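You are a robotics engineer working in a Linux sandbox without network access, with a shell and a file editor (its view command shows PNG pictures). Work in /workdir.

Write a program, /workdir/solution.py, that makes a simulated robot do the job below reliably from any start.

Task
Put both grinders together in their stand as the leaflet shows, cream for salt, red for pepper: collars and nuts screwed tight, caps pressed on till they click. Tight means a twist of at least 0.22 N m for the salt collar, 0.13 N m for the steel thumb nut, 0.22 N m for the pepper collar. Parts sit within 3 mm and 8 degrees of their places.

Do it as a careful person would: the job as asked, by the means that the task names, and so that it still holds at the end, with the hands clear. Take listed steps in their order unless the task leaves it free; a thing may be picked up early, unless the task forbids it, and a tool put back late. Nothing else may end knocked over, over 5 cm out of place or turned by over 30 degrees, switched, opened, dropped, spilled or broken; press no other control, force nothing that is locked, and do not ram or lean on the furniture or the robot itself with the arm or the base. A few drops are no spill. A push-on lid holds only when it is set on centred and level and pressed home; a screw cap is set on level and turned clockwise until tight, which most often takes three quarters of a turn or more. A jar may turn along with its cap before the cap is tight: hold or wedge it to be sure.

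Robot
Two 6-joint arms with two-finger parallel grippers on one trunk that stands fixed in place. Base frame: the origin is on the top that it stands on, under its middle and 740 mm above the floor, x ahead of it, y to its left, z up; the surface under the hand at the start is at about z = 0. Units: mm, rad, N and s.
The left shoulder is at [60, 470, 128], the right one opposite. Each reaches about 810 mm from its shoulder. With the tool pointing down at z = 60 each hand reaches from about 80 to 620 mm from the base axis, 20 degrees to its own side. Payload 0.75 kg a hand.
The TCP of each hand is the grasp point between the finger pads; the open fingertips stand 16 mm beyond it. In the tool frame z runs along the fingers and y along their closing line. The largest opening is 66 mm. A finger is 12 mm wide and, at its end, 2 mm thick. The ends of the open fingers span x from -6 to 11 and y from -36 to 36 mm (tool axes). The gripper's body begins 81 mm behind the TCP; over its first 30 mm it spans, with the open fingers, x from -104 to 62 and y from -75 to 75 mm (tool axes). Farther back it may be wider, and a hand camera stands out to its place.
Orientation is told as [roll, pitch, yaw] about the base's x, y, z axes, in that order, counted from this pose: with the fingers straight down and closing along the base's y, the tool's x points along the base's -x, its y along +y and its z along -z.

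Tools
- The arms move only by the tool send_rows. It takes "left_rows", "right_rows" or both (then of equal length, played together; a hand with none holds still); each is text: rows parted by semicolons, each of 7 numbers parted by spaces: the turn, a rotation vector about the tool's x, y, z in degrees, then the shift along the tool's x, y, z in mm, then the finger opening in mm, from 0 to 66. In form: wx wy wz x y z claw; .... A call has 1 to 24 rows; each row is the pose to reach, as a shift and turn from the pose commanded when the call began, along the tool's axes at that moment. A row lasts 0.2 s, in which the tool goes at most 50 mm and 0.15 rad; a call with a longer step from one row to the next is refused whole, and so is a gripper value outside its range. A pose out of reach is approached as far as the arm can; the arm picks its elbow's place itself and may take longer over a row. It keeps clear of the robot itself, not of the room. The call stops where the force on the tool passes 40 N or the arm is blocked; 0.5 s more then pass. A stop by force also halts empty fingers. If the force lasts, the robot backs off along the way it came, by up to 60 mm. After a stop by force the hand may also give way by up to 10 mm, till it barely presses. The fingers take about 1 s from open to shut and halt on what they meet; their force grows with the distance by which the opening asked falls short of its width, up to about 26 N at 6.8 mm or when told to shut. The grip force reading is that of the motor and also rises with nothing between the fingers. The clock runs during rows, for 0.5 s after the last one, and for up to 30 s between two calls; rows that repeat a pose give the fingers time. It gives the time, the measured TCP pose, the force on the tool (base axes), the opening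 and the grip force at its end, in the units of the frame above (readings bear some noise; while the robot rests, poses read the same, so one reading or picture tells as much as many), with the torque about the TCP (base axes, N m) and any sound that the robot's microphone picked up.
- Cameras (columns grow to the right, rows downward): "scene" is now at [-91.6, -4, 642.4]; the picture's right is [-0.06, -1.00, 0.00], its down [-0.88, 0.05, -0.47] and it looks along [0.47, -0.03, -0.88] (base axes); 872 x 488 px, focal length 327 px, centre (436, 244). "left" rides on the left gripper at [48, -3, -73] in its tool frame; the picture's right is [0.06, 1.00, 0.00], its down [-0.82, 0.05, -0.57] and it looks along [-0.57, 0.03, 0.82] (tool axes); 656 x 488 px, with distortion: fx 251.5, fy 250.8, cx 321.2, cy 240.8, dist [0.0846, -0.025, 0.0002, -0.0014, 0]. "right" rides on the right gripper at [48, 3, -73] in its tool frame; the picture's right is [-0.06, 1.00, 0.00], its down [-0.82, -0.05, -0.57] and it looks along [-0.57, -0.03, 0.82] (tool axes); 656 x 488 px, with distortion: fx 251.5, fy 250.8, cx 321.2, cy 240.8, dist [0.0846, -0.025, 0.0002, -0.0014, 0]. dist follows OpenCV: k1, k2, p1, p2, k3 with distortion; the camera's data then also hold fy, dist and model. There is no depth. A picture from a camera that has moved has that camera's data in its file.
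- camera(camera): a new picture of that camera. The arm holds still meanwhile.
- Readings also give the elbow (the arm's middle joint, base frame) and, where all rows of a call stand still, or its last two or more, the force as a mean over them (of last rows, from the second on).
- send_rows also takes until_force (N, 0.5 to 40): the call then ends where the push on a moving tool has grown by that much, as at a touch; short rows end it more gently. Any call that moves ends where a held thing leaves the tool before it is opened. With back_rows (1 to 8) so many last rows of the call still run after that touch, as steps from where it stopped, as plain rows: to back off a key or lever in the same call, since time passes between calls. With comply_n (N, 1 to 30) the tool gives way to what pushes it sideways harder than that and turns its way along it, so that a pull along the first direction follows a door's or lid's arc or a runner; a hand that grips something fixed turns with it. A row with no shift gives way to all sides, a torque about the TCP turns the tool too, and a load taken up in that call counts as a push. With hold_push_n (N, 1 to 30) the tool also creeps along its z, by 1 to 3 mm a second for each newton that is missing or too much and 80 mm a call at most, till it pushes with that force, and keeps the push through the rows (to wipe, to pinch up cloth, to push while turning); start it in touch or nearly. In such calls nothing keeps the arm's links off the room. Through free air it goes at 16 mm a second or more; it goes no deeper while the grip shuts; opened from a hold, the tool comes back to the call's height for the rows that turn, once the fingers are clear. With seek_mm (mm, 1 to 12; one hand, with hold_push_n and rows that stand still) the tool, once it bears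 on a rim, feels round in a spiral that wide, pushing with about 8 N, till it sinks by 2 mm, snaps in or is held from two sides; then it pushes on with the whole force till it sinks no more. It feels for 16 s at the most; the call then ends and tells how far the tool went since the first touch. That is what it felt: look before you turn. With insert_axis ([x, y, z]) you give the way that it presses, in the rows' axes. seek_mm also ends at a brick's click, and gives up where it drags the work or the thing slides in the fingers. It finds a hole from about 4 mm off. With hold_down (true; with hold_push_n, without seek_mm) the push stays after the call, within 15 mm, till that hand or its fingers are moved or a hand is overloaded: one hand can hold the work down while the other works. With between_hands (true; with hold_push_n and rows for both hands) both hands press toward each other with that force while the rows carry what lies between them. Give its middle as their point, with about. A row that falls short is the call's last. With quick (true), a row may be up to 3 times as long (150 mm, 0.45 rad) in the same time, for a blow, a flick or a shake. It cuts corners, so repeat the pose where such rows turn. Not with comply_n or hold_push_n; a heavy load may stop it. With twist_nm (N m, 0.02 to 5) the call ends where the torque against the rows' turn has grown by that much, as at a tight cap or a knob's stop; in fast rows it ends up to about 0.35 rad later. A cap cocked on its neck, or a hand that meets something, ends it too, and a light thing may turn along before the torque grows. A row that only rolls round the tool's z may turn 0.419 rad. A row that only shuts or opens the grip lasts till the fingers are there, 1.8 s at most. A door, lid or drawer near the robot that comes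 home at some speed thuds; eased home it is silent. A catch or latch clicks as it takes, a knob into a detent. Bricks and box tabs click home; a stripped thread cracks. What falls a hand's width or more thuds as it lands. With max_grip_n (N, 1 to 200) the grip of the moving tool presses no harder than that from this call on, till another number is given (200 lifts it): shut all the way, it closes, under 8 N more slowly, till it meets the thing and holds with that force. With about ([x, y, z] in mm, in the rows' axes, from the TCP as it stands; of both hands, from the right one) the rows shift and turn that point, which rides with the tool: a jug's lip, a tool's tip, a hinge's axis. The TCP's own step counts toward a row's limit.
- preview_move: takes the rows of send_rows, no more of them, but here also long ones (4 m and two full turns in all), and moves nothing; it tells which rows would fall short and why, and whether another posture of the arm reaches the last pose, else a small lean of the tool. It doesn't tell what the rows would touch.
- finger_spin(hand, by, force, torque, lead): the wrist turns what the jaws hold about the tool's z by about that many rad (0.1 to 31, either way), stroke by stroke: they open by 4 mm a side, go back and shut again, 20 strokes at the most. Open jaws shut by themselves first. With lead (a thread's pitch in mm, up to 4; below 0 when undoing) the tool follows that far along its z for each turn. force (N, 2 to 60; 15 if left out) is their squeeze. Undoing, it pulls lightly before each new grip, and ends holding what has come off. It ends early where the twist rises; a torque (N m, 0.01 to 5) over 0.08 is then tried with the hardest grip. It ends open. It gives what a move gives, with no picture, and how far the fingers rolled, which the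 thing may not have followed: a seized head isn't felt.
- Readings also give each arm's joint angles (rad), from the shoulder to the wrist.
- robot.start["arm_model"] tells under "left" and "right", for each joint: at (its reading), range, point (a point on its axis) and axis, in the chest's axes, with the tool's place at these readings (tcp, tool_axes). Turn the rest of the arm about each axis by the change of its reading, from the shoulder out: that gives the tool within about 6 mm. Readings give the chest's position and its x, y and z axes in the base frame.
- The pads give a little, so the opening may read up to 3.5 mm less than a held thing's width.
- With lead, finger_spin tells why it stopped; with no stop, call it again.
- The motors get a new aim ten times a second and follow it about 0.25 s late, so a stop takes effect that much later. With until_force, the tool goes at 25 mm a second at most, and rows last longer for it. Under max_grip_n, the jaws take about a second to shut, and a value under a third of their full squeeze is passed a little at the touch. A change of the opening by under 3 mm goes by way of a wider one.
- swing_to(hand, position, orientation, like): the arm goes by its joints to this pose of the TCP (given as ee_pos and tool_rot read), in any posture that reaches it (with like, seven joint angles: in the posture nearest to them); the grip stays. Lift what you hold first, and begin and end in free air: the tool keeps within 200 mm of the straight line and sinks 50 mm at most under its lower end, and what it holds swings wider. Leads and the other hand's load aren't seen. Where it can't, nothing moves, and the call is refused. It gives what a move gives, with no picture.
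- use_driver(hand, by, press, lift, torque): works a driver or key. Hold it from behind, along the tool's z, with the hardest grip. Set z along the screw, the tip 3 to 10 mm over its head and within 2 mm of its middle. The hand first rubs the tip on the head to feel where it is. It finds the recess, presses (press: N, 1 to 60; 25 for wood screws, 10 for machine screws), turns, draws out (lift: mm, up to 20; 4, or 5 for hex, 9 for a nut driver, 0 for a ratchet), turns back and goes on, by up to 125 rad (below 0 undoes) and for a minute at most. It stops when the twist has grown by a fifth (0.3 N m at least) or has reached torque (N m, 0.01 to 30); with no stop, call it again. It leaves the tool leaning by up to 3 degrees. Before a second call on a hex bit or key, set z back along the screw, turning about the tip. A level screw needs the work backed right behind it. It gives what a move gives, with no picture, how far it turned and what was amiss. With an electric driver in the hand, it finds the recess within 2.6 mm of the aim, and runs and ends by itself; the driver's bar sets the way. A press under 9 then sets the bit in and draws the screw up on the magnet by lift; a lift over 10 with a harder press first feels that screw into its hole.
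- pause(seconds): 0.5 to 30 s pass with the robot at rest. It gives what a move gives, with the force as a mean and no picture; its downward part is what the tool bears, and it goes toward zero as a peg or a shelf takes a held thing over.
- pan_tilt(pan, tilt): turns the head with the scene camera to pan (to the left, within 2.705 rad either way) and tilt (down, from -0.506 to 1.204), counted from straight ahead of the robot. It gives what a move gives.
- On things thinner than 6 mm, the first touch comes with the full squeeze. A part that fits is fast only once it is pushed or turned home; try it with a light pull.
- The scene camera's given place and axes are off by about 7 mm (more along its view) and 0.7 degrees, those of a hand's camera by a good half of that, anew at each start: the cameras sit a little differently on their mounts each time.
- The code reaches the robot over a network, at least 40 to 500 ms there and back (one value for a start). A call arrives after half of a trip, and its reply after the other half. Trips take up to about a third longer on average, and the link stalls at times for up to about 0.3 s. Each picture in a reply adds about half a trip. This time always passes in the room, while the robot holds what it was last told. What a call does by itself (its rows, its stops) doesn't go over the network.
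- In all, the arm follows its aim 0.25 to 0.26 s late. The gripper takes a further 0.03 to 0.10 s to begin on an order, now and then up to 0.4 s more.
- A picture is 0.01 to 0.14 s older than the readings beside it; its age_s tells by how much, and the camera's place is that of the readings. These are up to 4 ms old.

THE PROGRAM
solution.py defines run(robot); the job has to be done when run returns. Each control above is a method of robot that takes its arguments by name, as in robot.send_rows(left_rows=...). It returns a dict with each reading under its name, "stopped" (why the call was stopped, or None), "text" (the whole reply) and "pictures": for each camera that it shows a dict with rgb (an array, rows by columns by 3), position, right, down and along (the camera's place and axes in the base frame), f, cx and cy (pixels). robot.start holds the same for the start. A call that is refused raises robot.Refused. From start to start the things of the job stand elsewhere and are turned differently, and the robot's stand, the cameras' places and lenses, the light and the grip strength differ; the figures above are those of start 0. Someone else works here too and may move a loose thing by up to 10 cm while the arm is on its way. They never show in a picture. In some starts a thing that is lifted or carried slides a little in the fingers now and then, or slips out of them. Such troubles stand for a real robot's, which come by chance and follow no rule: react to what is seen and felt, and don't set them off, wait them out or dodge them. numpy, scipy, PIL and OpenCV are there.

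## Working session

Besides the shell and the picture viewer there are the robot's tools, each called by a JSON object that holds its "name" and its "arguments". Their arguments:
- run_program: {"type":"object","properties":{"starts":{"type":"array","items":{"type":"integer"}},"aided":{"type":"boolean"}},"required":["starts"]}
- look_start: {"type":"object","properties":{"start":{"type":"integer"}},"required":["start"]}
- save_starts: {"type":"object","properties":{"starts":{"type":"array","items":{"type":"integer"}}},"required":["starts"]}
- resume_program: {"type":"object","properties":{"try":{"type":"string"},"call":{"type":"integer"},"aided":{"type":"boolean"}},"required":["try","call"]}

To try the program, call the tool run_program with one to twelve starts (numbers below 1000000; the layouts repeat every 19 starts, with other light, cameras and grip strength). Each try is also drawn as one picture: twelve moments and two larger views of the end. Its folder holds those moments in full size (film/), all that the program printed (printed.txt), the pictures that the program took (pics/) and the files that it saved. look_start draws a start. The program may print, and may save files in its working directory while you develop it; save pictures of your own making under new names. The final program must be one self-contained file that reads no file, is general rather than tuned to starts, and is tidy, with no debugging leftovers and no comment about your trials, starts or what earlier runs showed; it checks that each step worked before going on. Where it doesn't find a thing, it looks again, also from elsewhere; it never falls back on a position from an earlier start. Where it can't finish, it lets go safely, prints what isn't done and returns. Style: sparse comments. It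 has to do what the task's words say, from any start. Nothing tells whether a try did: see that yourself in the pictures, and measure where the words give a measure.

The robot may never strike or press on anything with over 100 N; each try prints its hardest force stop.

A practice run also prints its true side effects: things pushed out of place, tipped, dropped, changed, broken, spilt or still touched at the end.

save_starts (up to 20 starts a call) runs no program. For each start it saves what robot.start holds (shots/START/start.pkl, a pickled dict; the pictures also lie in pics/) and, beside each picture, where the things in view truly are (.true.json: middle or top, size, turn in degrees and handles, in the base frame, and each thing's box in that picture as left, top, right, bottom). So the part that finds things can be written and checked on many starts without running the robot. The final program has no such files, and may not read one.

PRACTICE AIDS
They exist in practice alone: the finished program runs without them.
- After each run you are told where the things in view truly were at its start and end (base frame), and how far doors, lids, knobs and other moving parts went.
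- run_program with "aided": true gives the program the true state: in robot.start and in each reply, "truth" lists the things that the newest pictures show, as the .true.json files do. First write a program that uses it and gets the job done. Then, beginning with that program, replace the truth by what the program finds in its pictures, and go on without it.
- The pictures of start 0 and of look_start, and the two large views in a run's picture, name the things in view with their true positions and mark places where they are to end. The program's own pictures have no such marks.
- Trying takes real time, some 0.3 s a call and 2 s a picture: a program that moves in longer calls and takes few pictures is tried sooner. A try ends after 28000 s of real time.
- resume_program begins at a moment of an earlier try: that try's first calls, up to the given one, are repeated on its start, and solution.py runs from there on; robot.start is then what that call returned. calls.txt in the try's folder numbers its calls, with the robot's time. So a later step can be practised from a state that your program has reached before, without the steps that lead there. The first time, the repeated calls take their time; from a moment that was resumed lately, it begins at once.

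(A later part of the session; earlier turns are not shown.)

```bash
cd /workdir; cat src/c_job.py
```

```text
ORDER = ['jar', 'seal', 'collar', 'spring', 'ring', 'cone', 'head', 'washer', 'nut', 'cap']
TRAY, RIBS, PLATE, WELLS_APART = 4., 11., 12., 104.
# Height of the fingertips over a held part's foot, and the opening that then reads.
HOLD = dict(jar=44, seal=-2, collar=1, spring=2, ring=7, cone=6, head=14, washer=-1.3, nut=2, cap=6)
WIDTH = dict(jar=51, seal=46.4, collar=49.5, spring=10.5, ring=28.3, cone=15.2, head=49.3, washer=16, nut=19.6, cap=39.3)
# Where a part sits between the fingers, along the tool's x; screwed ones sit on the wrist's axis.
PAD = dict(collar=-.7, nut=-.7, seal=3, washer=3)
# Heights over the jar's foot at which a part's foot meets its guide, is past it, rests when set on, and belongs.
ENTRY = dict(jar=16, seal=77, collar=78, spring=125, ring=87, cone=125, head=125, washer=125, nut=126, cap=121)
PAST = dict(jar=5, seal=66.5, collar=74.5, spring=90, ring=84.6, cone=98, head=85, washer=121, nut=125.3, cap=120)
SEAT = dict(jar=0, seal=62, collar=66, spring=82.5, ring=82.5, cone=92.5, head=83, washer=114, nut=118, cap=114)
REST = dict(SEAT, seal=63, collar=72.5, washer=119, nut=123.8, cap=117)
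# Twist for tightening, in N m, and the most strokes that screwing down may take.
TIGHTEN = dict(collar=(.27, 12), nut=(.19, 28))
PUSH = 28
SWEEP = 1.45
SHOULDER, WRIST = (1,), (3, 4)
PROBES = (0, 0, 0, 0, .8, -.8, 0, 1.3, -1.3, 0, .8, -.8, 2, -2)


class Grinder:
    """One set of parts with the arm that builds it."""

    def __init__(self, name, colour, arm):
        self.name, self.arm, self.well = name, arm, None
        hues = dict(jar=name, seal='orange', collar=colour, head=colour, cap=colour)
        self.blank = {kind: Body(kind, hues.get(kind, 'grey')) for kind in ORDER}
        self.stack, self.loose, self.spots, self.shunned = [], {}, [], []
        self.pending = None     # the part that is set on but not yet found to sit right
        self.levels = []        # the pending part's heights as measured so far
        self.hint = None        # where a missing part was last
        self.posture = None     # the joint angles to return to while the hand lies level

    def guides(self):
        """The parts that the next one is centred on."""
        kinds = ('collar', 'head') if len(self.stack) > 2 else ('jar',)
        return [body for body in self.stack if body.kind in kinds] or [self.well]

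    def crown(self):
        """What shows best of the grinder from above."""
        return [self.well, *(body for body in self.stack if body.radius > 20)][-1]

    def parts(self):
        return [body for body in (self.well, *self.stack, self.pending) if body is not None]

    def point(self, height):
        """On the grinder's axis, this far over the jar's foot."""
        return np.r_[self.well.at[:2], PLATE + height]

    def top(self):
        return max(body.at[2] + body.height for body in self.parts()) - PLATE

    def shift(self, shift):
        for body in self.parts():
            body.at[:2] += shift[:2]

    def level(self):
        """Height of the pending part's foot over the jar's."""
        return self.pending.at[2] - PLATE

    def threaded(self):
        """Whether the pending part has been seen to go down its thread."""
        kind = self.pending.kind
        return kind in TIGHTEN and sum(level < REST[kind] - 1.2 for level in self.levels) > 1

    def foot(self):
        """The held part's foot, counted from the jar's."""
        return apply(self.arm.T, self.arm.held.at) - self.point(0)

    def field(self):
        """Corners of this arm's half of the table."""
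        return ((0, 20), (350, 440)) if self.arm.side > 0 else ((0, -440), (350, -20))


class Job:
    def __init__(self, robot):
        self.robot = robot
        self.grinders = [Grinder('salt', 'cream', Arm(robot, 'left')), Grinder('pepper', 'red', Arm(robot, 'right'))]

    def bodies(self, *but):
        return [body for g in self.grinders for body in (*g.parts(), *g.loose.values()) if body not in but]

    def other(self, g):
        return next(each for each in self.grinders if each is not g)

    def plate(self):
        """The stand's plate, whose lettering can pass for small parts."""
        return [Body('plate', 'wood', g.well.at) for g in self.grinders]

    # Finding things

    def survey(self):
        """Finds the cameras' mounts, the arms' errors, the stand and the parts."""
        for g in self.grinders:
            arm = g.arm
            for x, y in ((200, 250), (140, 280), (240, 300)):
                arm.swing(upright((x, y * arm.side, 220)))
                arm.mount, found = find_mount(arm.look(), arm.given_mount, arm.width)
                note('mount', gap(arm.mount, arm.given_mount), found)  # D
                if found > .6:
                    break
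            else:
                raise Failed(f'the {arm.name} camera does not show its fingers')
        picture = self.robot.start['pictures']['scene']
        for attempt in range(4):
            if self.overview(View(picture)) and self.tour():
                return
            for g in self.grinders:
                g.arm.go(upright((310, (280 + 20 * attempt) * g.arm.side, 250)))
            picture = self.robot.camera(camera='scene')['pictures']['scene']
        raise Failed('the stand and the parts cannot be made out')

    def overview(self, scene):
        """Rough places of the wells and the large parts."""
        wells = self.pair([search([scene], Body('well', 'wood'), (50, -200), (350, 200), [0])] * 2, .25)
        for g, well in zip(self.grinders, wells):
            g.well, g.loose = well.copy(well.at * [1, 1, 0]), {}
            large = [g.blank[kind] for kind in ('collar', 'head', 'seal', 'cap', 'ring')]
            for _, body in identify([scene], large, *g.field(), [TRAY], wells):
                if body:
                    g.loose[body.kind] = body.copy([*body.at[:2], RIBS if body.kind == 'seal' else TRAY])
        return wells and all(len(g.loose) > 2 for g in self.grinders)

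    @staticmethod
    def pair(found, least):
        """The best two finds that stand as the stand's wells do, left one first."""
        pairs = [(s + t, [a, b]) for s, a in found[0] for t, b in found[1]
                 if min(s, t) > least and abs(norm((a.at - b.at)[:2]) - WELLS_APART) < 9 and a.at[1] > b.at[1]]
        return max(pairs, key=lambda item: item[0], default=(0, []))[1]

    def tour(self):
        """Looks at trays and stand from many postures; tells whether the pictures agree."""
        views = []
        for g in self.grinders:
            arm, side = g.arm, g.arm.side
            tray, stand = np.mean([body.at for body in g.loose.values()], 0) * [1, 1, 0], g.well.at
            for at, yaw in ((tray + [40, 10 * side, 170], 0), (tray + [-80, 0, 140], 0), (tray + [-60, -10 * side, 150], -1.3),
                            (tray + [-85, -60 * side, 120], 0), (stand + [0, -40 * side, 150], -1.2),
                            (stand + [20, -20 * side, 110], -.3), (stand + [10, 0, 190], .3), (tray + [10, -20 * side, 140], .7)):
                arm.go(upright(at, yaw * side))
                views.append(arm.look())
            arm.go(upright(tray + [0, 30 * side, 170]))
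        for g in self.grinders:
            g.arm.error[:] = 0
        for view in views:
            view.T = view.arm.true(view.q) @ view.arm.mount
        sightings = calibrate([g.arm for g in self.grinders], views, self.bodies())
        for view in views: snap(view, self.bodies(), 'survey')  # D
        for g in self.grinders:
            marks = [mark for arm, mark, miss in sightings if arm is g.arm and miss < 6]
            note('calibration', len(marks), marks.count(g.well), np.array(sorted(m for a, _, m in sightings if a is g.arm))[::-4], np.degrees(g.arm.error[:6]))  # D
            if len(marks) < 12 or marks.count(g.well) < 3:
                return False
        for g in self.grinders:
            mine = [view for view in views if view.arm is g.arm and abs(view.eye[1]) > 130]
            g.loose = {body.kind: body for body in self.confirmed(mine, g.loose.values())}
            rest = [g.blank[kind] for kind in ORDER if kind not in g.loose]
            for score, body in identify(mine, rest, *g.field(), [TRAY, RIBS], self.bodies() + self.plate()):
                if body:
                    g.loose[body.kind] = self.settled(body)
                    note(body.kind, body.at, score)  # D
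            g.spots = [body.at.copy() for body in g.loose.values() if body.radius > 12 and body.kind != 'seal']
        return True

    def confirmed(self, views, bodies):
        """Those of the bodies that the views show in their places."""
        scores = [sight(views, body, 2, others=self.bodies(body))[1] for body in bodies]
        note('confirmed', [(body.kind, round(float(score), 2)) for body, score in zip(bodies, scores)])  # D
        return [body for body, score in zip(bodies, scores) if score > .42]

    @staticmethod
    def settled(body):
        """The body standing upright on the nearest level that can bear it."""
        z = body.at[2]
        return body.copy([*body.at[:2], RIBS if z > 7.5 and HOLD[body.kind] < 0 else TRAY if z > 1.2 else 0], Z)

    def views_of(self, arm, places, level):
        """Pictures from above these places, or from as near as the arm gets."""
        views, home = [], arm.home(level)
        for x, y in places:
            wish = np.array([np.clip(x, 90, 300), np.clip(y * arm.side, -40, 380) * arm.side, level])
            goals = (upright(wish + share * (home - wish)) for share in (0, .2, .4, .7))
            self.travel(arm, next((goal for goal in goals if arm.reaches(goal)), upright(home)))
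            views.append(arm.look())
        return views

    def candidates(self, g, kind):
        """Yields places where the part may stand: as last seen, round about there, then anywhere on this side."""
        arm, blank = g.arm, g.blank[kind]
        if kind in g.loose:
            yield g.loose[kind]
            g.hint = g.loose.pop(kind).at[:2]
        areas = [(*g.field(), grid([110, 240], np.array([110, 220, 330]) * arm.side), [])]
        if g.hint is not None:
            places = g.hint + np.array([[50, 45], [-40, 45], [-40, -45], [50, -45]])
            areas.insert(0, (g.hint - 125, g.hint + 125, places, self.plate()))
        for low, high, places, barred in areas:
            views = self.views_of(arm, places, 150 if blank.radius < 12 else 190)
            others = self.confirmed(views, list(g.loose.values())) + self.bodies(*g.loose.values())
            found = search(views, blank, low, high, [TRAY, RIBS] if HOLD[kind] < 0 else [TRAY], others + barred)
            note('find', kind, [(round(float(s), 2), b.at) for s, b in found])  # D
            for view in views: snap(view, [b for _, b in found], 'find_' + kind)  # D
            yield from (self.settled(body) for score, body in found[:3] if score > .3)

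    def find_stand(self, g):
        """Searches for the stand, with what is in it, round its last place; returns how far it has moved."""
        idle = self.other(g)
        middle = np.mean([each.well.at[:2] for each in self.grinders], 0)
        crowns, views, found = [each.crown() for each in self.grinders], [], []
        self.park(g)
        for shifts in ([(-30, 50), (60, 30)], [(-70, -10), (20, -20), (110, -10)]):
            if not found:
                views += self.views_of(idle.arm, middle + np.array(shifts) * [1, idle.arm.side], 140 + max(crown.at[2] for crown in crowns))
                found = self.pair([search(views, crown, crown.at[:2] - 125, crown.at[:2] + 125, [crown.at[2]]) for crown in crowns], .3)
                note('find stand', [b.at for b in found], 'was', [b.at for b in crowns])  # D
                for view in views: snap(view, found, 'find_stand')  # D
        shifts = [seen.at - crown.at for crown, seen in zip(crowns, found)]
        for each, shift in zip(self.grinders, shifts):
            each.shift(shift)
        self.park(idle)
        if not found:
            raise Failed('the stand cannot be found')
        return max(norm(shift[:2]) for shift in shifts)

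    # Moving

    def travel(self, arm, goal):
        """Goes to the goal over whatever stands on the way."""
        if arm.adrift:
            arm.relax()
        a, b = arm.T[:3, 3], goal[:3, 3]
        room = 22 + (TIP if arm.held is None else max(TIP, arm.held.at[2]))
        low = level = room + max([15.] + [body.at[2] + body.height for g in self.grinders if g.arm is arm for body in g.loose.values()])
        for body in self.bodies():
            share = np.clip((body.at - a)[:2] @ (b - a)[:2] / max((b - a)[:2] @ (b - a)[:2], 1), 0, 1)
            if norm((a + share * (b - a) - body.at)[:2]) < body.radius + 70:
                level = max(level, room + body.at[2] + body.height)

        def climb(T):
            """The way up to the level; close to the shoulder it leads by the tray's middle."""
            if T[2, 3] > level - 5:
                return []
            top = shifted(T, Z * (level - T[2, 3]))
            return [top] if arm.tucked(top) else [shifted(T, Z * max(low - T[2, 3], 0)), pose(arm.home(level), T[:3, :3])]

        arm.go(*climb(arm.T), *climb(goal)[::-1], goal)

    def park(self, g):
        self.travel(g.arm, upright(g.arm.home(150)))

    @staticmethod
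    def aim(arm, foot, yaw=0.):
        """Tool pose that holds the part upright with its foot here."""
        R = turn(Z * yaw) @ DOWN
        R = onto(R @ arm.held.axis, Z) @ R
        return pose(foot - R @ arm.held.at, R)

    def lower(self, arm, base, heights, yaw=0., push=6, free=None):
        """Takes the held part down through these heights over the base; tells whether something bears it."""
        for height in heights:
            arm.go(self.aim(arm, base + Z * height, yaw), free=free)
            foot = apply(arm.T, arm.held.at) - base
            note('   foot', foot, 'for', height, 'F', arm.force[2])  # D
            if arm.force[2] > push and foot[2] > height or foot[2] > height + 6:
                return True
        return False

    # Picking up

    def clearance(self, T, opening, part):
        """Least gap between the hand at this pose and the things round the part."""
        corners = FINGER[[1, 2, 7, 0, 1]] + Y * (opening / 2 + 2)
        points = np.concatenate([np.linspace(a, b, 10) for a, b in zip(corners, corners[1:])])
        points = apply(T, np.r_[points, points * [1, -1, 1], grid([-20, 30], [-70, 70], [-78]), [[62, 0, -65]]])
        gaps = [np.maximum(norm((points - body.at)[:, :2], axis=1) - outer, points[:, 2] - body.at[2] - top).min()
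                for body in self.bodies(part) for _, outer, _, top in body.tubes]
        return min(gaps)

    @staticmethod
    def hold(part, yaw):
        """Height for the fingertips over the part's foot; they pass under it only beside its ribs."""
        if HOLD[part.kind] > 0:
            return HOLD[part.kind]
        if part.at[2] != RIBS:
            return -.3
        beside = abs(yaw) < .45 or part.kind == 'seal' and not .6 < abs(yaw) < 1.45
< truncated lines 289-451 >
...           swing = arm.jacobian(arm.q, g.point(entry))[:3, 1]

            def target(level):
                return g.point(entry) + probe * arm.T[:3, 0] + swing / swing[2] * (level - entry)

            arm.go(self.aim(arm, target(entry + 6)))
            tilt = arm.held.axis[0]
            if self.inspect(g, 3) < (.2 if kind == 'jar' else .27) and not doubted:
                doubted = True
                self.hover(g)
                continue
            if kind == 'seal' and abs(tilt - arm.held.axis[0]) > .035:
                # The side that caught has been tipped up.
                probe = .8 * np.sign(tilt - arm.held.axis[0])
            for _ in range(3):
                goal = target(g.foot()[2])
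                note('   off', apply(arm.T, arm.held.at) - goal, g.foot()[2], 'probe', probe)  # D
                if norm(apply(arm.T, arm.held.at) - goal) < .7:
                    break
                arm.go(self.aim(arm, goal), free=WRIST)
            if not self.lower(arm, g.point(0), (entry - 3, entry - 7), free=SHOULDER):
                if g.foot()[2] > REST[kind] + 9:
                    arm.go(self.aim(arm, g.point(REST[kind] + 5)), until_force=14)
                if g.foot()[2] < REST[kind] + 10 and (kind != 'washer' or g.foot()[2] > REST[kind]):
                    depth = 4 if kind == 'washer' else 12
                    self.lower(arm, g.point(0), np.arange(min(g.foot()[2] - 3, REST[kind]), REST[kind] - depth, -3))
            note('peck', kind, g.foot(), 'rest', REST[kind])  # D
            if g.foot()[2] + min(arm.held.at[2] - TIP, 0) * (kind == 'seal') < PAST[kind]:
                break
            entry = min(g.foot()[2], ENTRY[kind])
        else:
            raise Failed(f'the {kind} does not go on')
        g.pending, g.levels = g.blank[kind].copy(g.point(REST[kind])), []
        if kind == 'cap' and not arm.clicked:
            arm.bear(15, 3)
        if kind == 'washer':
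            # The fingers cannot open inside the head's rim, so the washer slides down the last of the shaft.
            for _ in range(3):
                low = g.crown().point(g.crown().height)[2] + 2.3 - apply(arm.T, Z * TIP)[2]
                note('   tips', apply(arm.T, Z * TIP)[2] - PLATE)  # D
                if low < 1:
                    break
                arm.go(shifted(arm.T, Z * low), free=SHOULDER)

    def measure(self, g, view, depth):
        """Looks for the pending part within this depth of its level and notes that; tells whether it shows."""
        part, guides = g.pending, g.guides()
        others = self.bodies(*guides, part)
        shifts = grid(span(5.6, .8), span(5.6, .8), span(depth, .8))
        scores = match([view], [part], shifts, others + guides) + match([view], guides, shifts * [1, 1, 0], others + [part])
        best = shifts[np.argmax(scores - .002 * norm(shifts, axis=1))]
        seen, found, _ = fit([view], [part.copy(part.at + Z * best[2]), *guides], (3, 3, .3), others=others, start=best * [1, 1, 0])
        if found > .33:
            g.shift(seen[0].at - part.at)
        (seen,), score, _ = fit([view], seen[:1], (.4, .4, 3), .04, others=others + guides)
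        note('measure', g.name, part.kind, seen.at - g.point(0), seen.axis, score, 'group', found, best, 'seat', SEAT[part.kind])  # D
        snap(view, [seen], 'measure_' + part.kind, g.stack)  # D
        faint = part.kind in ('jar', 'spring')
        if score < (.36 if faint else .4 if part.kind in TIGHTEN else .45) or seen.at[2] - PLATE < SEAT[part.kind] - (4 if faint else 2.2):
            return False
        part.at[2] = seen.at[2]
        g.levels.append(g.level())
        return True

    def screw(self, g, kind):
        """Turns the part down its thread stroke by stroke, then tightens it; the push keeps the jar from turning."""
        arm, (twist, strokes) = g.arm, TIGHTEN[kind]
        stiff, last, low = False, False, 0
        for stroke in range(strokes):
            if stroke or arm.held is None:
                arm.loosen(7 if kind == 'nut' else 11)
                arm.roll(yaw_of(arm.T) - SWEEP, .41)
                self.measure(g, arm.look(), 4)
                if stroke > 7 and not g.threaded():
                    g.loose[kind], g.pending = g.pending, None
                    self.release(arm)
                    raise Failed(f'the {kind} does not take its thread')
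                low += g.level() < SEAT[kind] + .5
                last = not last and (stiff and g.level() < SEAT[kind] + 2.5 or low > 2 * (kind == 'nut'))
                if last and kind == 'nut':
                    return self.tighten(g)
                if not self.regrip(g, arm, SWEEP, cup=last):
                    last = False
                    continue
            start = yaw_of(arm.T)
            if last:
                arm.bear(PUSH, 7)
                note('tighten at', arm.force)  # D
                tight = arm.roll(.6, .025, twist_nm=twist)
                note('tighten', start - yaw_of(arm.T), g.foot(), 'F', arm.force, 'T', arm.torque * 100, arm.width, tight)  # D
                if tight or arm.torque[2] > twist + .02:
                    return
            else:
                near = g.level() < SEAT[kind] + 2.5
                arm.bear(11 if near and kind == 'collar' else 8, 2)
                stiff = arm.roll(start + SWEEP, .13 if near else .25, twist_nm=.08)
                note('turn', start - yaw_of(arm.T), g.foot(), 'F', arm.force, 'T', arm.torque * 100, arm.width, stiff)  # D
        raise Failed(f'the {kind} does not get tight')

    def regrip(self, g, arm, yaw, cup=False):
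        """Grips the screwed part again; held by its cup, the collar has the fingertips on its shoulder."""
        part = g.pending.copy(g.point(max(g.level(), SEAT[g.pending.kind])))
        goal = shifted(self.grasp(part, turn(Z * yaw) @ DOWN), Z * (24 if cup else 3 if part.kind == 'collar' else 1))
        if not cup and arm.width < WIDTH[part.kind] + 4:
            arm.grip(WIDTH[part.kind] + 9)
        for _ in range(3):
            if norm(gap(goal, arm.T)[:3]) > 1:
                arm.go(goal)
        if cup:
            arm.grip(45.5)
            arm.go(shifted(goal, -Z * 11))
            note('cup', apply(arm.T, Z * TIP) - part.at, arm.force)  # D
        arm.grip(0)
        arm.take(part)
        note('regrip', arm.width, arm.held.at)  # D
        return abs(arm.width - (40 if cup else WIDTH[part.kind])) < 2.5

    def steady(self, g):
        """Grips the collar from the side, so that the grinder cannot turn."""
        arm, bodies = g.arm, [body.copy() for body in g.stack if body.radius > 25]
        R = turn(Z * arm.bearing(g.well.at)) @ DOWN @ turn(-Y * 1.48)
        collar = g.point(SEAT['collar'] + 9)

        def before(distance, rise=0):
            return pose(collar + Z * rise - R @ [3, 0, 8 + distance], R)

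        arm.opening = 66
        self.park(g)
        g.posture = arm.q.copy()
        arm.swing(before(100, 80), near=np.r_[arm.q[:3], 0, -1, 0])
        for distance, reach in ((90, 15), (35, 6)):
            arm.go(before(distance, distance / 4))
            view = arm.look()
            shift, found = self.locate(view, bodies, reach, .6 * reach, [])
            bodies = [body.copy(body.at + shift) for body in bodies]
            collar += shift
            note('steady', shift, found, arm.q)  # D
            snap(view, bodies, 'side')  # D
            if found < .25:
                raise Failed('the grinder does not show from the side')
        for _ in range(2):
            arm.go(before(0))
        arm.grip(0)
        note('steadied', arm.width, arm.force, gap(arm.T, before(0))[:3])  # D
        if not 47 < arm.width < 54:
            raise Failed('the collar was not gripped well')

    def tighten(self, g):
        """Tightens the nut with the idle hand while the grinder's own hand steadies it."""
        self.release(g.arm)
        self.steady(g)
        checkpoint(self, g.name + 'steady')  # D
        arm, yaw = self.other(g).arm, g.arm.bearing(g.well.at) + np.pi * g.arm.side + .45
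        arm.opening = WIDTH['nut'] + 14
        self.travel(arm, upright(g.point(g.top() + TIP + 18), yaw))
        for stroke in range(20):
            seen = self.measure(g, arm.look(), 4)
            if not seen and not stroke:
                raise Failed('the nut does not show')
            tight = self.regrip(g, arm, yaw) and arm.roll(.9, .04, twist_nm=TIGHTEN['nut'][0])
            note('tighten', yaw - yaw_of(arm.T), 'F', arm.force, 'T', arm.torque * 100, arm.width, tight)  # D
            arm.loosen(7)
            if tight:
                return self.unhand(g)
            arm.go(upright(arm.T[:3, 3], yaw))
        raise Failed('the nut does not get tight')

    def unhand(self, g):
        """Takes both hands off a steadied grinder."""
        arm, idle = g.arm, self.other(g)
        self.release(idle.arm)
        idle.arm.opening = 66
        self.park(idle)
        arm.loosen(20)
        back = shifted(arm.T, -45 * arm.T[:3, 2])
        arm.go(back, shifted(back, -45 * arm.T[:3, 2] + Z * 70))
        arm.swing(upright(arm.home(170)), near=g.posture)
        g.posture = None

    def press(self, g):
        """Presses the cap home with the closed fingertips."""
        arm, top = g.arm, REST['cap'] + g.pending.height

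        def above(height):
            return upright(g.point(top + height + TIP) + X * 3)

        arm.go(shifted(arm.T, Z * max(above(14)[2, 3] - arm.T[2, 3], 0)), above(14))
        self.measure(g, arm.look(), 6)
        arm.grip(0)
        arm.go(above(4))
        arm.go(above(-3))
        for push in (12, 20, 26, 31):
            arm.bear(push, 2)
            note('press', push, apply(arm.T, Z * TIP) - g.point(0), arm.force, arm.clicked)  # D
            if arm.clicked:
                break
        arm.relax()

    def judge(self, g):
        """Looks from above what has become of the pending part; tells whether it sits in its place."""
        arm, part, kind, levels = g.arm, g.pending, g.pending.kind, []
        height = max(g.top(), REST[kind] + part.height) + 30
        lift = shifted(arm.T, Z * max(PLATE + height - arm.T[2, 3], 0))
        arm.opening = 66
        for yaw, more in ((np.clip(yaw_of(lift), -1, 1), 0), (-.7 * arm.side, 10), (.5 * arm.side, 20)):
            arm.go(*[lift] * (not more), upright(g.point(height + more), yaw))
            part.at[2], view = PLATE + SEAT[kind] + 3, arm.look()
            if self.measure(g, view, 6 if not more else 10):
                levels.append(g.level())
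                if g.level() - SEAT[kind] < (1.5 if kind == 'cap' else 2.4):
                    return True
        if levels:
            part.at[2] = PLATE + np.median(levels)
            if not g.threaded() and (kind not in ('collar', 'nut', 'cap') or g.level() > PAST[kind] + 1.5):
                g.loose[kind], g.pending = part, None
        elif kind == 'seal' and (cocked := self.cocked(g, view)):
            g.loose[kind], g.pending = cocked, None
        elif self.find_stand(g) > 4:
            return self.judge(g)
        elif not g.threaded():
            g.hint, g.pending = g.well.at[:2].copy(), None
        return False

    @staticmethod
    def cocked(g, view):
        """The seal as it hangs askew on the jar's neck, if it does."""
        options, shifts = [], grid(span(4, 1), span(4, 1), span(6, 1))
        for tilt in grid(span(.45, .15), span(.45, .15), [0]):
            seal = g.pending.copy(g.point(72), turn(tilt) @ Z)
            scores = match([view], [seal], shifts)
            options.append((scores.max(), seal.copy(seal.at + shifts[scores.argmax()])))
        (seal,), score, _ = fit([view], [max(options, key=lambda option: option[0])[1]], (2, 2, 2), .1)
        note('cocked', seal.at - g.point(0), seal.axis, score)  # D
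        return seal if score > .5 else None

    def recover(self, g, kind):
        """Frees the hand after a mishap and finds out whether the part is on the grinder."""
        arm = g.arm
        if g.posture is not None:
            self.unhand(g)
        if arm.lost:
            at, arm.held, arm.opening = apply(arm.T, arm.held.at), None, arm.span + 4
            g.hint = at[:2]
            if g.pending is None and norm((at - g.well.at)[:2]) < 15:
                g.pending, g.levels = g.blank[kind].copy(g.point(REST[kind])), []
        if g.pending is not None:
            self.release(arm)
            self.judge(g)
        elif arm.held is not None:
            self.set_down(g)

    def mount(self, g, kind):
        """Does one step of the leaflet for one grinder."""
        g.shunned, g.hint, tight = [], None, kind not in TIGHTEN
        for attempt in range(6):
            try:
                if attempt:
                    self.recover(g, kind)
                if g.pending is None:
                    tight, g.arm.clicked = kind not in TIGHTEN, False
                    self.pick(g, kind)
                    self.insert(g, kind)
                    if kind in ('collar', 'nut', 'cap'): checkpoint(self, g.name + kind + 'down')  # D
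                if not tight:
                    self.screw(g, kind)
                    tight = True
                if g.arm.held is not None:
                    self.release(g.arm)
                if kind == 'cap' and not g.arm.clicked:
                    self.press(g)
                if not self.judge(g):
                    tight, g.arm.clicked = kind not in TIGHTEN, False
                    raise Failed(f'the {kind} does not sit in its place')
                break
            except Failed as why:
                note('MISHAP', why)  # D
                trouble = why
        else:
            raise trouble
        g.stack.append(g.pending.copy(g.point(SEAT[kind])))
        g.pending = None
        self.park(g)

    def withdraw(self):
        """Puts down what is still held and takes the hands away."""
        for g in self.grinders:
            for _ in range(2):
                try:
                    if g.posture is not None:
                        self.unhand(g)
                    elif g.arm.lost:
                        g.arm.held = None
                    elif g.pending is not None:
                        self.release(g.arm)
                    elif g.arm.held is not None:
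                        self.set_down(g)
                    g.arm.opening = 66
                    self.park(g)
                    break
                except Failed as why:
                    print(f'While drawing back: {why}.')


def run(robot):
    job = Job(robot)
    try:
        job.survey()
        for kind in ORDER:
            for g in job.grinders:
                job.mount(g, kind)
    except Failed as why:
        print(f'Stopped: {why}.')
        job.withdraw()
    for g in job.grinders:
        missing = ORDER[len(g.stack):]
        print(f'The {g.name} grinder ' + (f'still lacks: {", ".join(missing)}.' if missing else 'is assembled.'))
```

```bash
cd /workdir; sed -n 285,455p src/c_job.py
```

```text
            return HOLD[part.kind]
        if part.at[2] != RIBS:
            return -.3
        beside = abs(yaw) < .45 or part.kind == 'seal' and not .6 < abs(yaw) < 1.45
        return HOLD[part.kind] if beside else .6

    def grasp(self, part, R):
        """Tool pose that has the part between the fingertips."""
        height = self.hold(part, yaw_of(R)) + 3 + 5 * norm(np.cross(R[:, 2], part.axis))
        return pose(part.point(height) - R @ [PAD.get(part.kind, 1.5), 0, TIP - 3], R)

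    def plan(self, g, part, opening):
        """The tool's turn for the best grasp within reach, if there is one."""
        arm, options = g.arm, []
        for yaw in np.radians(np.arange(-105, 106, 15)):
            for lean in (0, .2, .35, .5) if np.cos(yaw - arm.bearing(part.at)) > .85 else (0,):
                T = self.grasp(part, onto(Z, part.axis) @ turn(Z * yaw) @ DOWN @ turn(Y * lean))
                cost = abs(yaw + .1 * arm.side) + 10 * lean + max(8 - self.clearance(T, opening, part), 0)
                cost += .5 * (self.hold(part, yaw) - HOLD[part.kind]) + sum(1.5 for bad in g.shunned if abs(yaw - bad) < .5)
                options.append((cost, len(options), T))
        for _, _, T in sorted(options):
            if arm.reaches(shifted(T, Z * 70), shifted(T, [-2, 4 * arm.side, -3])):
                return T[:3, :3]

    def pick(self, g, kind):
        """Ends with the part held squarely, by way of the tray where only a slanted grasp reaches it."""
        for _ in range(3):
            self.seize(g, kind)
            if np.arccos(-g.arm.held.axis[2]) < (.1 if kind in TIGHTEN else .4):
                return
            self.set_down(g)
        raise Failed(f'the {kind} cannot be held squarely')

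    def approach(self, g, kind, opening):
        """Ends with the open hand over the part; returns the part as seen from there and the tool's turn."""
        arm = g.arm
        for part in self.candidates(g, kind):
            R = self.plan(g, part, opening)
            if R is None:
                continue
            arm.opening = 66
            # The spring's outline is true only along its axis.
            aside = -40 * R[:, 0] * (kind == 'spring')
            self.travel(arm, shifted(self.grasp(part, R), aside + Z * (part.height - HOLD[kind] + 28)))
            view = arm.look()
            seen, score, _ = sight([view], part, 14, .5, self.bodies(part))
            note('pick', g.name, kind, part.at, seen.at - part.at, score, 'yaw', yaw_of(R), 'lean', np.arccos(-R[2, 2]))  # D
            snap(view, [seen], 'over_' + kind)  # D
            if score > (.33 if kind in ('jar', 'spring') else .42):
                g.loose[kind] = seen.copy([*seen.at[:2], part.at[2]])
                return g.loose[kind], R
        raise Failed(f'the {kind} cannot be found within reach')

    def seize(self, g, kind):
        arm, opening = g.arm, min(2 * g.blank[kind].radius + 13, 66)
        part, R = self.approach(g, kind, opening)
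        goal = self.grasp(part, R)
        arm.opening = opening
        arm.go(*[shifted(goal, Z * 30)] * (kind == 'spring'), shifted(goal, Z * 7))
        arm.go(goal)
        if gap(arm.T, goal)[2] > 1.2:
            arm.go(goal)
        if norm(gap(goal, arm.T)[:2]) > 1.2:
            arm.go(shifted(goal, Z * gap(arm.T, goal)[2]), free=WRIST)
        miss = gap(arm.T, goal)[:3]  # D
        arm.grip(0)
        if not WIDTH[kind] - 1.5 < arm.width < 1.045 * WIDTH[kind] + 1:
            note('bad grip', arm.width, miss)  # D
            snap(arm.look(), [part], 'bad_' + kind)  # D
            g.shunned.append(yaw_of(R))
            arm.grip(opening)
            raise Failed(f'the {kind} was not gripped well')
        seen, score = part, 0
        view = arm.look()
        if kind != 'spring':
            seen, score, _ = sight([view], part, 4, .5, self.bodies(part))
        arm.take(seen if score > .4 else part)
        arm.held.at[1] *= .5 * (score > .4)
        note('gripped', arm.width, 'miss', miss, 'seen', seen.at - part.at, 'in hand', arm.held.at, score)  # D
        snap(view, [arm.held.carried(arm.T)], 'grip_' + kind)  # D
        del g.loose[kind]

    def set_down(self, g):
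        """Stands the held part on a free place of its tray."""
        arm = g.arm

        def room(spot):
            return min(norm((body.at - spot)[:2]) - body.radius for body in self.bodies())

        places = [(spot, yaw) for spot in sorted(g.spots, key=room, reverse=True) for yaw in (0, -.8 * arm.side, .8 * arm.side)]
        for spot, yaw in places:
            if room(spot) > arm.held.radius + 8 and arm.reaches(self.aim(arm, spot + Z * 60, yaw), self.aim(arm, spot, yaw)):
                break
        else:
            raise Failed(f'there is no room to put the {arm.held.kind} down')
        self.travel(arm, self.aim(arm, spot + Z * 10, yaw))
        self.lower(arm, spot, np.arange(2, -14, -3), yaw, 3.5)
        part = arm.held.carried(arm.T)
        note('set down', part.at, spot)  # D
        g.loose[part.kind] = part.copy([*part.at[:2], TRAY], Z)
        self.release(arm)

    @staticmethod
    def release(arm):
        """Lets go and draws the fingers off the part."""
        arm.loosen(4 if arm.width < 18 else 7)
        arm.go(shifted(arm.T, -14 * arm.T[:3, 2]))

    # Putting together

    @staticmethod
    def in_hand(arm, view):
        """Notes how the held part has slid or tipped; of a small part only a clear slide can be told."""
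        T = arm.T
        part, small = arm.held.carried(T), arm.held.radius < 12
        slides = grid([0], [0], np.r_[0, -6:-2:.5, 2.5:6.5:.5]) if small else grid(span(4, 1), [0], span(10, 1))
        cost = .02 * abs(slides[:, 0]) + (.02 if small else .008) * abs(slides[:, 2])
        slides, options = slides @ T[:3, :3].T, []
        for tilt in span(.48, .08) if part.kind == 'seal' else [0]:
            tipped = part.copy(axis=turn(T[:3, 1] * tilt) @ part.axis)
            scores = match([view], [tipped], slides) - cost - .2 * abs(tilt)
            options.append((scores.max(), tipped.copy(part.at + slides[scores.argmax()])))
        part = max(options, key=lambda option: option[0])[1]
        (part,), score, _ = fit([view], [part], (.6, .6, .01 if small else .5), 1e-4 if small else .02)
        arm.held = part.carried(inverse(T))
        _S['held'] = score  # D

    @staticmethod
    def locate(view, bodies, reach, depth, others):
        """How far the bodies stand from where they are thought to be, and how well they show."""
        step = 1.5 if depth else .7
        shifts = grid(span(reach, step), span(reach, step), span(depth, step))
        start = shifts[np.argmax(match([view], bodies, shifts, others) - .03 * (shifts ** 2).sum(1) / reach ** 2)]
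        seen, found, _ = fit([view], bodies, (reach / 2, reach / 2, .3 + depth / 2), others=others, start=start, reaches=(2, 2, 1.5, 1.5))
        return seen[0].at - bodies[0].at, found

    def inspect(self, g, reach):
        """Measures the held part and the grinder in one picture; returns how well the grinder shows."""
        arm, guides, view = g.arm, g.guides(), g.arm.look()
        if arm.held.kind != 'spring':
            self.in_hand(arm, view)
        shift, found = self.locate(view, guides, reach, 0, [arm.held.carried(arm.T)] + self.bodies(*guides))
        tag = 'far' if reach > 5 else 'near'  # D
        note('inspect', tag, arm.width, 'in hand', arm.held.at, arm.held.axis, _S.get('held', 0), 'target', shift, found)  # D
        snap(view, [arm.held.carried(arm.T), *[b.copy(b.at + shift) for b in guides]], tag + '_' + arm.held.kind, self.bodies(*guides))  # D
        if found > .35:
            g.shift(shift)
        return found

    def hover(self, g):
        """Carries the held part to where the grinder is seen to stand."""
        arm = g.arm
        aside = np.array([20, 55 * arm.side, 0]) * (arm.held.radius > 12)
        for _ in range(3):
            self.travel(arm, self.aim(arm, g.point(max(other.top() for other in self.grinders) + 20) + aside))
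            if self.inspect(g, 13) > .35:
                return arm.go(*[self.aim(arm, g.point(height)) for height in (g.top() + 19, ENTRY[arm.held.kind] + 13)])
            self.find_stand(g)
        raise Failed('the grinder is not where it seemed')

    def insert(self, g, kind):
        """Brings the held part down onto its seat, lifting and aiming anew wherever it catches."""
        arm, entry, doubted = g.arm, ENTRY[kind], False
        self.hover(g)
        for probe in PROBES:
            # The shoulder alone lowers the part, which keeps the other joints from slipping sideways.
            swing = arm.jacobian(arm.q, g.point(entry))[:3, 1]

            def target(level):
                return g.point(entry) + probe * arm.T[:3, 0] + swing / swing[2] * (level - entry)
```

```bash
cd /workdir; cat src/b_arm.py; cat dev/tail.py
```

```text
class Failed(Exception):
    """A step could not be done."""


def upright(position, yaw=0.):
    return pose(position, turn(Z * yaw) @ DOWN)


def yaw_of(T):
    return float(np.arctan2(-T[1, 0], -T[0, 0]))


class Arm:
    """One arm, moved in true coordinates."""

    JOINTS = [0, 1, 3, 4, 5, 6]
    PLAY = np.array([2, 9, 5, 1.5, 2, 2]) * 1e-3    # a joint trails its command by this much
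    SLACK = np.array([3, 4, 1, .7, .7, 5]) * 1e-3     # least move worth turning a joint round for
    GIVE = np.array([2.5, 2.5, 2.5, 10, 10, 0]) * 1e-3   # rad per N m
    # Spread of the errors: joint zeros, bending, tool shift and turn, base shift.
    DOUBT = np.r_[.015, [.03] * 5, .003, .003, .02, .02, [.7] * 3, [.005] * 3, [1.5] * 3]

    def __init__(self, robot, name):
        self.robot, self.name, self.side = robot, name, 1 if name == 'left' else -1
        model, chest = robot.start['arm_model'][name], np.array(robot.start['chest position'])
        self.zero = np.array(model['at'])[self.JOINTS]
        self.limits = np.array(model['range'])[self.JOINTS]
        self.axes = np.array([axis / norm(axis) for axis in np.array(model['axis'])[self.JOINTS]])
        self.points = np.array(model['point'])[self.JOINTS] + chest
        self.shoulder = self.points[1]
        self.rest = pose(model['tcp'] + chest, Rotation.from_matrix(np.array(model['tool_axes']).T).as_matrix())
        self.given_mount = self.mount = pose(MOUNTS[name][0], Rotation.from_matrix(MOUNTS[name][1]).as_matrix())
        self.error = np.zeros(len(self.DOUBT))
        self.bias = np.zeros(6)
        self.adrift = True
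        self.way = np.ones(6)
        self.opening = 66.
        self.held, self.span = None, 0.
        self.clicked = False
        self.read(robot.start)
        self.command = self.q.copy()

    def chain(self, q):
        """Joint axes, points on them and the tool's pose at these joint angles."""
        T, axes, points = np.eye(4), [], []
        for axis, point, angle in zip(self.axes, self.points, q - self.zero):
            axes.append(T[:3, :3] @ axis)
            points.append(apply(T, point))
            R = turn(axis * angle)
            T = T @ pose(point - R @ point, R)
        return np.array(axes), np.array(points), T @ self.rest

    def jacobian(self, q, at):
        axes, points, _ = self.chain(q)
        return np.r_[np.cross(axes, at - points).T, axes.T]

    def moments(self, q):
        """Rough moment of the arm's weight about each joint, in N m."""
        axes, points, T = self.chain(q)
        masses = np.array([(points[1] + points[2]) / 2, (points[2] + points[4]) / 2, .55 * points[4] + .45 * T[:3, 3]])
        weights = np.array([[0, 0, 0], [8, 7, 9], [0, 7, 9], [0, 0, 9], [0, 0, 9], [0, 0, 0]]) * 1e-3
        return (np.cross(masses - points[:, None], -Z) * axes[:, None] * weights[..., None]).sum((1, 2))

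    def true(self, q):
        """Where the tool truly is when the joints read q."""
        e = self.error
        T = self.chain(q + e[:6] + np.r_[0, e[6:10], 0] * self.moments(q))[2]
        return shifted(T @ pose(e[10:13], turn(e[13:16])), e[16:])

    def joints(self, reading):
        q = self.angles.copy()
        for _ in range(3):
            T = self.chain(q)[2]
            q += np.linalg.solve(self.jacobian(q, T[:3, 3]), gap(reading, T))
        return q

    def solve(self, goal, q, free=np.ones(6, bool), rounds=2):
        """Joint readings for this tool pose; with joints kept still, it leans about the fingertips or the held part's foot."""
        q, weights = q.copy(), np.array([1, 1, 1, 10, 10, 10])
        tips = pose((2, 0, TIP) if self.held is None else self.held.at)
        for _ in range(rounds):
            T = self.true(q) @ tips
            J = self.jacobian(q, T[:3, 3])[:, free]
            q[free] += np.clip(np.linalg.lstsq(J * weights[:, None], gap(goal @ tips, T) * weights, rcond=None)[0], -.5, .5)
        return q

    def read(self, reply):
        self.angles = np.array(reply[self.name + '_joint angles'])[self.JOINTS]
        R = Rotation.from_euler('xyz', reply[self.name + '_tool_rot']).as_matrix() @ DOWN
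        self.q = self.joints(pose(reply[self.name + '_ee_pos'], R))
        self.width = reply[self.name + '_grip_width']
        self.force = np.array(reply[self.name + '_ft_force'])
        self.torque = np.array(reply[self.name + '_torque'])
        self.stopped = reply.get('stopped') or ''
        self.clicked |= bool(re.search('heard:.*(snap|click)', reply.get('text', '')))

    def call(self, control, **arguments):
        try:
            self.read(control(**arguments))
        except self.robot.Refused as why:
            self.adrift = True
            raise Failed(f'a move of the {self.name} arm was refused: {why}')

    @property
    def T(self):
        return self.true(self.q)

    @property
    def lost(self):
        """Whether the held part has left the fingers."""
        return self.held is not None and self.width < self.span - 4

    def look(self):
        view = View(self.robot.camera(camera=self.name)['pictures'][self.name])
        self.q = view.q = self.joints(view.given @ inverse(self.given_mount))
        view.arm = self
        view.mask_fingers(self.mount, self.width)
        view.T = self.T @ self.mount
        return view

    def lag(self, q, way):
        return self.GIVE * self.moments(q) * [0, 1, 1, 1, 0, 0] - self.PLAY * way + self.bias

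    def send(self, commands, **options):
        """Plays joint commands as rows; tells whether they ran to their end."""
        for first in range(0, len(commands), 24):
            origin, rows = inverse(self.chain(self.command)[2]), []
            for self.command in commands[first:first + 24]:
                step = origin @ self.chain(self.command)[2]
                rows.append(' '.join(f'{v:.4f}' for v in (*np.degrees(turn_of(step[:3, :3])), *step[:3, 3], self.opening)))
            if not self.play(rows, **options):
                return False
        return True

    def play(self, rows, **options):
        self.call(self.robot.send_rows, **{self.name + '_rows': '; '.join(rows)}, **options)
        stopped = self.stopped
        trace(self, 'send', len(rows), stopped)  # D
        if stopped: note('STOP', stopped[:90], 'F', self.force, 'T', self.torque * 100)  # D
        if self.lost:
            self.adrift = True
            raise Failed(f'the {self.held.kind} slipped out of the fingers')
        if stopped:
            self.relax()
            self.stopped = stopped
            if not options:
                raise Failed(f'the {self.name} arm was stopped')
        return not stopped

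    def go(self, *goals, step=34., free=None, **options):
        """Moves along straight lines through these poses, leading each joint by its play."""
        T, q, path = self.T, self.q, []
        for goal in goals:
            way = gap(goal, T)
            n = int(np.ceil(max(norm(way[:3]) / step, norm(way[3:]) / .115, 1e-6)))
            shares = list(np.arange(1, n + 1) / n)
            moving = np.ones(6, bool) if free is None else np.isin(np.arange(6), free)
            if goal is goals[-1]:
                if norm(way[:3]) > 8 * n:
                    shares[-1:] = 1 - .4 / n, 1 - .12 / n, 1
                if free is None:
                    moving[:2] = abs(self.solve(goal, q) - q)[:2] > self.SLACK[:2]
            for share in shares:
                q = self.solve(moved(T, share * way), q, moving)
                path.append(q)
            T = goal
        before = stands = self.q
        command, commands = self.command, []
        rest = np.clip(self.q - self.command - self.lag(self.q, self.way), -.008, .008)
        for q in path:
            onward = (q - stands) * self.way > 0
            turns = abs(q - stands) > np.where(onward, 3e-4, self.SLACK)
            rest *= np.where(turns, onward * np.exp(-abs(q - stands) / .15), 1)
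            self.way = np.where(turns, np.sign(q - stands), self.way)
            stands = np.where(turns, q, stands)
            last, command = command, np.where(turns, q - self.lag(q, self.way) - rest, command)
            jump = gap(self.chain(command)[2], self.chain(last)[2])
            commands += list(np.linspace(last, command, 2 + int(max(norm(jump[:3]) / 46, norm(jump[3:]) / .14)))[1:])
        arrived = self.send(commands, **options)
        note('  go', gap(self.T, goals[-1]) * [1, 1, 1, 57, 57, 57], 'dq', (self.q - stands) * 1e3, 'F', self.force, len(commands))  # D
        if arrived:
            self.bias += .15 * np.clip(self.q - stands, -.008, .008) * (abs(stands - before) > .06)
        return arrived

    def swing(self, goal, lead=1, near=None):
        """Goes by the joints, to a posture near the present or the given one; this also tells the exact command again."""
        q = self.solve(goal, self.q if near is None else near, rounds=10)
        self.way = lead * np.sign(q - self.q)
        self.command, self.adrift = q - self.lag(q, self.way), False
        T = self.chain(self.command)[2]
        self.call(self.robot.swing_to, hand=self.name, position=T[:3, 3].tolist(), like=np.insert(self.command, 2, 0).tolist(),
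                  orientation=Rotation.from_matrix(T[:3, :3] @ DOWN).as_euler('xyz').tolist())
        trace(self, 'swing', 0, None)  # D

    def roll(self, angle, step, **options):
        """Turns about the tool's z alone, clockwise from above; tells whether the twist stopped it."""
        n = int(np.clip(np.ceil(abs(angle) / step), 1, 24))
        sense = np.sign(self.axes[5] @ self.rest[:3, 2]) * np.sign(angle)
        self.command, self.way[5] = self.command + np.eye(6)[5] * sense * abs(angle), sense
        self.play([f'0 0 {np.degrees(angle) * (i + 1) / n:.3f} 0 0 0 {self.opening:.1f}' for i in range(n)], **options)
        return 'torque grew' in self.stopped

    def bear(self, push, rounds):
        """Pushes straight down on what the tool touches."""
        for _ in range(rounds):
            lacking = np.clip(Z * push - self.force, -14, 14)
            if norm(lacking) < 1 + .08 * push:
                break
            torques = -self.jacobian(self.q, apply(self.T, Z * TIP))[:3].T @ lacking * 1e-3
            before, self.way = self.way, np.where(abs(torques) > .7, np.sign(torques), self.way)
            step = self.GIVE * torques + .7 * self.PLAY * (self.way - before)
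            self.send([self.command + share * step for share in (.5, 1)])
            note('  bear', self.force, 'for', push, apply(self.T, Z * TIP))  # D

    def relax(self):
        """Takes the load off and learns the command again."""
        self.swing(self.T, 0)

    def take(self, part):
        self.held, self.span = part.carried(inverse(self.T)), self.width

    def grip(self, opening):
        self.opening = float(np.clip(opening, 0, 66))
        self.send([self.command])

    def loosen(self, room):
        """Lets go of the held part, leaving the fingers free on both sides."""
        self.relax()
        if not self.opening:
            self.held, shut = None, self.width
            self.grip(shut + room)
            if self.width < self.opening - 2.5:
                note('wedged', self.width, self.opening)  # D
                self.grip((shut + self.width) / 2)
                self.go(shifted(self.T, -6 * self.T[:3, 2]))
                self.grip(shut + room)

    def home(self, level):
        return np.array([190, 240 * self.side, level])

    def tucked(self, goal):
        """Whether the elbow stays near the robot at this pose; the room beside it is not in view."""
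        elbow = self.chain(self.solve(goal, self.q, rounds=8))[1][2]
        return self.side * (elbow - self.shoulder)[1] < 140

    def bearing(self, point):
        """Direction from the shoulder to the point, as a yaw."""
        x, y, _ = point - self.shoulder
        return float(np.arctan2(y, x))

    def reaches(self, *goals):
        if not all(map(self.tucked, goals)):
            return False
        origin, rows, q = inverse(self.chain(self.command)[2]), [], self.q
        for goal in goals:
            q = self.solve(goal, q, rounds=8)
            if norm(gap(goal, self.true(q))[:3]) > 1 or (q < self.limits[:, 0] + .03).any() or (q > self.limits[:, 1] - .03).any():
                return False
            step = origin @ self.chain(q)[2]
            rows.append(' '.join(f'{v:.3f}' for v in (*np.degrees(turn_of(step[:3, :3])), *step[:3, 3], self.opening)))
        text = self.robot.preview_move(**{self.name + '_rows': '; '.join(rows)})['text']
        if 'fall short' in text: note('preview', goals[-1][:3, 3], yaw_of(goals[-1]), text[28:200])  # D
        return 'fall short' not in text


def calibrate(arms, views, marks):
    """Fits the arms' errors and the landmarks' places to the views; returns each sighting's arm, mark and miss."""
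    n = len(Arm.DOUBT)
    first = np.array([mark.at[:2] for mark in marks]).ravel()
    prior = 1 / np.r_[np.tile(Arm.DOUBT, len(arms)), [12.] * len(first)] ** 2
    for reach, depth in ((36, 14), (8, 3), (3, 1.5), (2, 1)):
        sightings = []
        for view in views:
            for i, mark in enumerate(marks):
                middle = mark.point(mark.height / 2)
                if norm(middle - view.eye) < 340 and view.shows(view.project(middle)):
                    seen, score, information = sight([view], mark, reach, depth, [m for m in marks if m is not mark])
                    if score > .4:
                        R, ray = view.T[:3, :3], (middle - view.eye) / norm(middle - view.eye)
                        spread = np.linalg.inv(information + 1e-3 * np.eye(3)) + .04 * np.eye(3) + 2 * np.outer(ray, ray)
                        sightings.append((view, i, apply(inverse(view.T), seen.point(mark.height / 2)), R.T @ np.linalg.inv(spread) @ R))
        for scale in (100, 30, 10, 5, 3, 3)[0 if depth > 3 else 2:]:
            state = np.r_[np.concatenate([arm.error for arm in arms]), np.array([mark.at[:2] for mark in marks]).ravel() - first]
            H, b, misses = np.diag(prior), -prior * state, []
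            for view, i, local, weight in sightings:
                arm, point, R = view.arm, apply(view.T, local), view.T[:3, :3]
                tool, J, k = view.T @ inverse(arm.mount), arm.jacobian(view.q, point)[:3], arms.index(arm) * n
                A = np.zeros((3, len(prior)))
                A[:, k:k + n] = np.c_[J, J[:, 1:5] * arm.moments(view.q)[1:5], tool[:3, :3],
                                      np.cross(tool[:3, :3].T, point - tool[:3, 3]).T, np.eye(3)]
                A[:2, len(arms) * n + 2 * i:][:, :2] = -np.eye(2)
                miss, W = marks[i].point(marks[i].height / 2) - point, R @ weight @ R.T
                misses.append(np.sqrt(miss @ W @ miss))
                W = W / (1 + (misses[-1] / scale) ** 2)
                H, b = H + A.T @ W @ A, b + A.T @ W @ miss
            step = np.linalg.solve(H, b)
            for k, arm in enumerate(arms):
                arm.error = arm.error + step[k * n:k * n + n]
            for mark, shift in zip(marks, step[len(arms) * n:].reshape(-1, 2)):
                mark.at[:2] += shift
            for view in views:
                view.T = view.arm.true(view.q) @ view.arm.mount
    return [(view.arm, marks[i], miss) for (view, i, _, _), miss in zip(sightings, misses)]


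# ---- practice harness ----
import pickle as _pk, time as _tm, glob as _gl, os as _os
np.set_printoptions(precision=1,suppress=True,linewidth=200,floatmode='fixed')
_S=dict(t=0.,n=0)
def _f(x):
    if isinstance(x,(float,np.floating)): return f'{x:.2f}'
    if isinstance(x,np.ndarray) and x.size==3 and abs(norm(x)-1)<1e-6: return 'ax'+str(np.degrees(x[:2]))
    return str(x)
def note(*a):
    with open('notes.txt','a') as f: f.write(f"{_S['t']:.0f} "+' '.join(map(_f,a))+'\n')
def snap(view,bodies,tag,others=()):
    _S['n']+=1; _os.makedirs('snap',exist_ok=True); name=f"snap/{_S['t']:06.1f}_{_S['n']%100:02d}_{view.arm.name[0] if hasattr(view,'arm') else 's'}_{tag}"
    d={k:v for k,v in view.__dict__.items() if k not in('image','flow','mask','arm')}
    if hasattr(view,'arm'): d['mount']=view.arm.mount
    _pk.dump(dict(view=d,mask=cv2.imencode('.png',view.mask)[1],bodies=[(b.kind,b.hue,b.at,b.axis) for b in bodies],others=[(b.kind,b.hue,b.at,b.axis) for b in others]),open(name+'.pkl','wb'))
def trace(arm,what,n,stopped):
    with open('trace.txt','a') as f: f.write(' '.join([f"{_S['t']:.2f}",arm.name,what,str(n),str(int(bool(stopped)))]+[f'{v:.5f}' for v in (*arm.command,*arm.q,*arm.way,*arm.force,*arm.torque,arm.width)])+'\n')
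class _Proxy:
    def __init__(s,r): s._r=r; s.start=r.start; s.Refused=r.Refused
    def __getattr__(s,k):
        f=getattr(s._r,k)
        def g(**kw):
            r=f(**kw)
            if 'time' in r: _S['t']=r['time']
            _S['last']=r
            snd=[l for l in r.get('text','').split('\n') if 'sound' in l or 'hear' in l]
            if snd: note('SOUND',snd)
            return r
        return g
class _P(_pk.Pickler):
    def persistent_id(s,o):
        if isinstance(o,_Proxy): return 'robot'
        if isinstance(o,type) and globals().get(o.__name__) is o and o.__name__ in('Job','Grinder','Arm','Body','View'): return o.__name__
class _U(_pk.Unpickler):
    def persistent_load(s,k): return _S['robot'] if k=='robot' else globals()[k]
def checkpoint(job,tag):
    with open(f"ck_{_S['t']:.1f}_{tag}.pkl",'wb') as f: _P(f).dump(job)
    note('CK',tag)
def resumed(robot):
    _S['robot']=r=_Proxy(robot); _S['t']=robot.start.get('time',-1)
    if _S['t']==0: return r,None
    C=[_U(open(f,'rb')).load() for f in _gl.glob('/workdir/runs/0*/ck_*.pkl') if abs(float(f.split('/ck_')[1].split('_')[0])-_S['t'])<.11]
    job=min(C,key=lambda j:sum(norm(g.arm.angles-np.array(robot.start[g.arm.name+'_joint angles'])[Arm.JOINTS]) for g in j.grinders))
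    for g in job.grinders:
        for k,v in dict(pending=None,hint=None,posture=None,levels=[]).items(): g.__dict__.setdefault(k,v)
        for k,v in dict(clicked=False,span=0.,shoulder=g.arm.points[1]).items(): g.arm.__dict__.setdefault(k,v)
        g.arm.read(robot.start)
    for g in job.grinders:
        for b in job.bodies()+list(g.blank.values())+[g.arm.held]*(g.arm.held is not None): b.__init__(b.kind,b.hue,b.at,b.axis)
    return r,job
```

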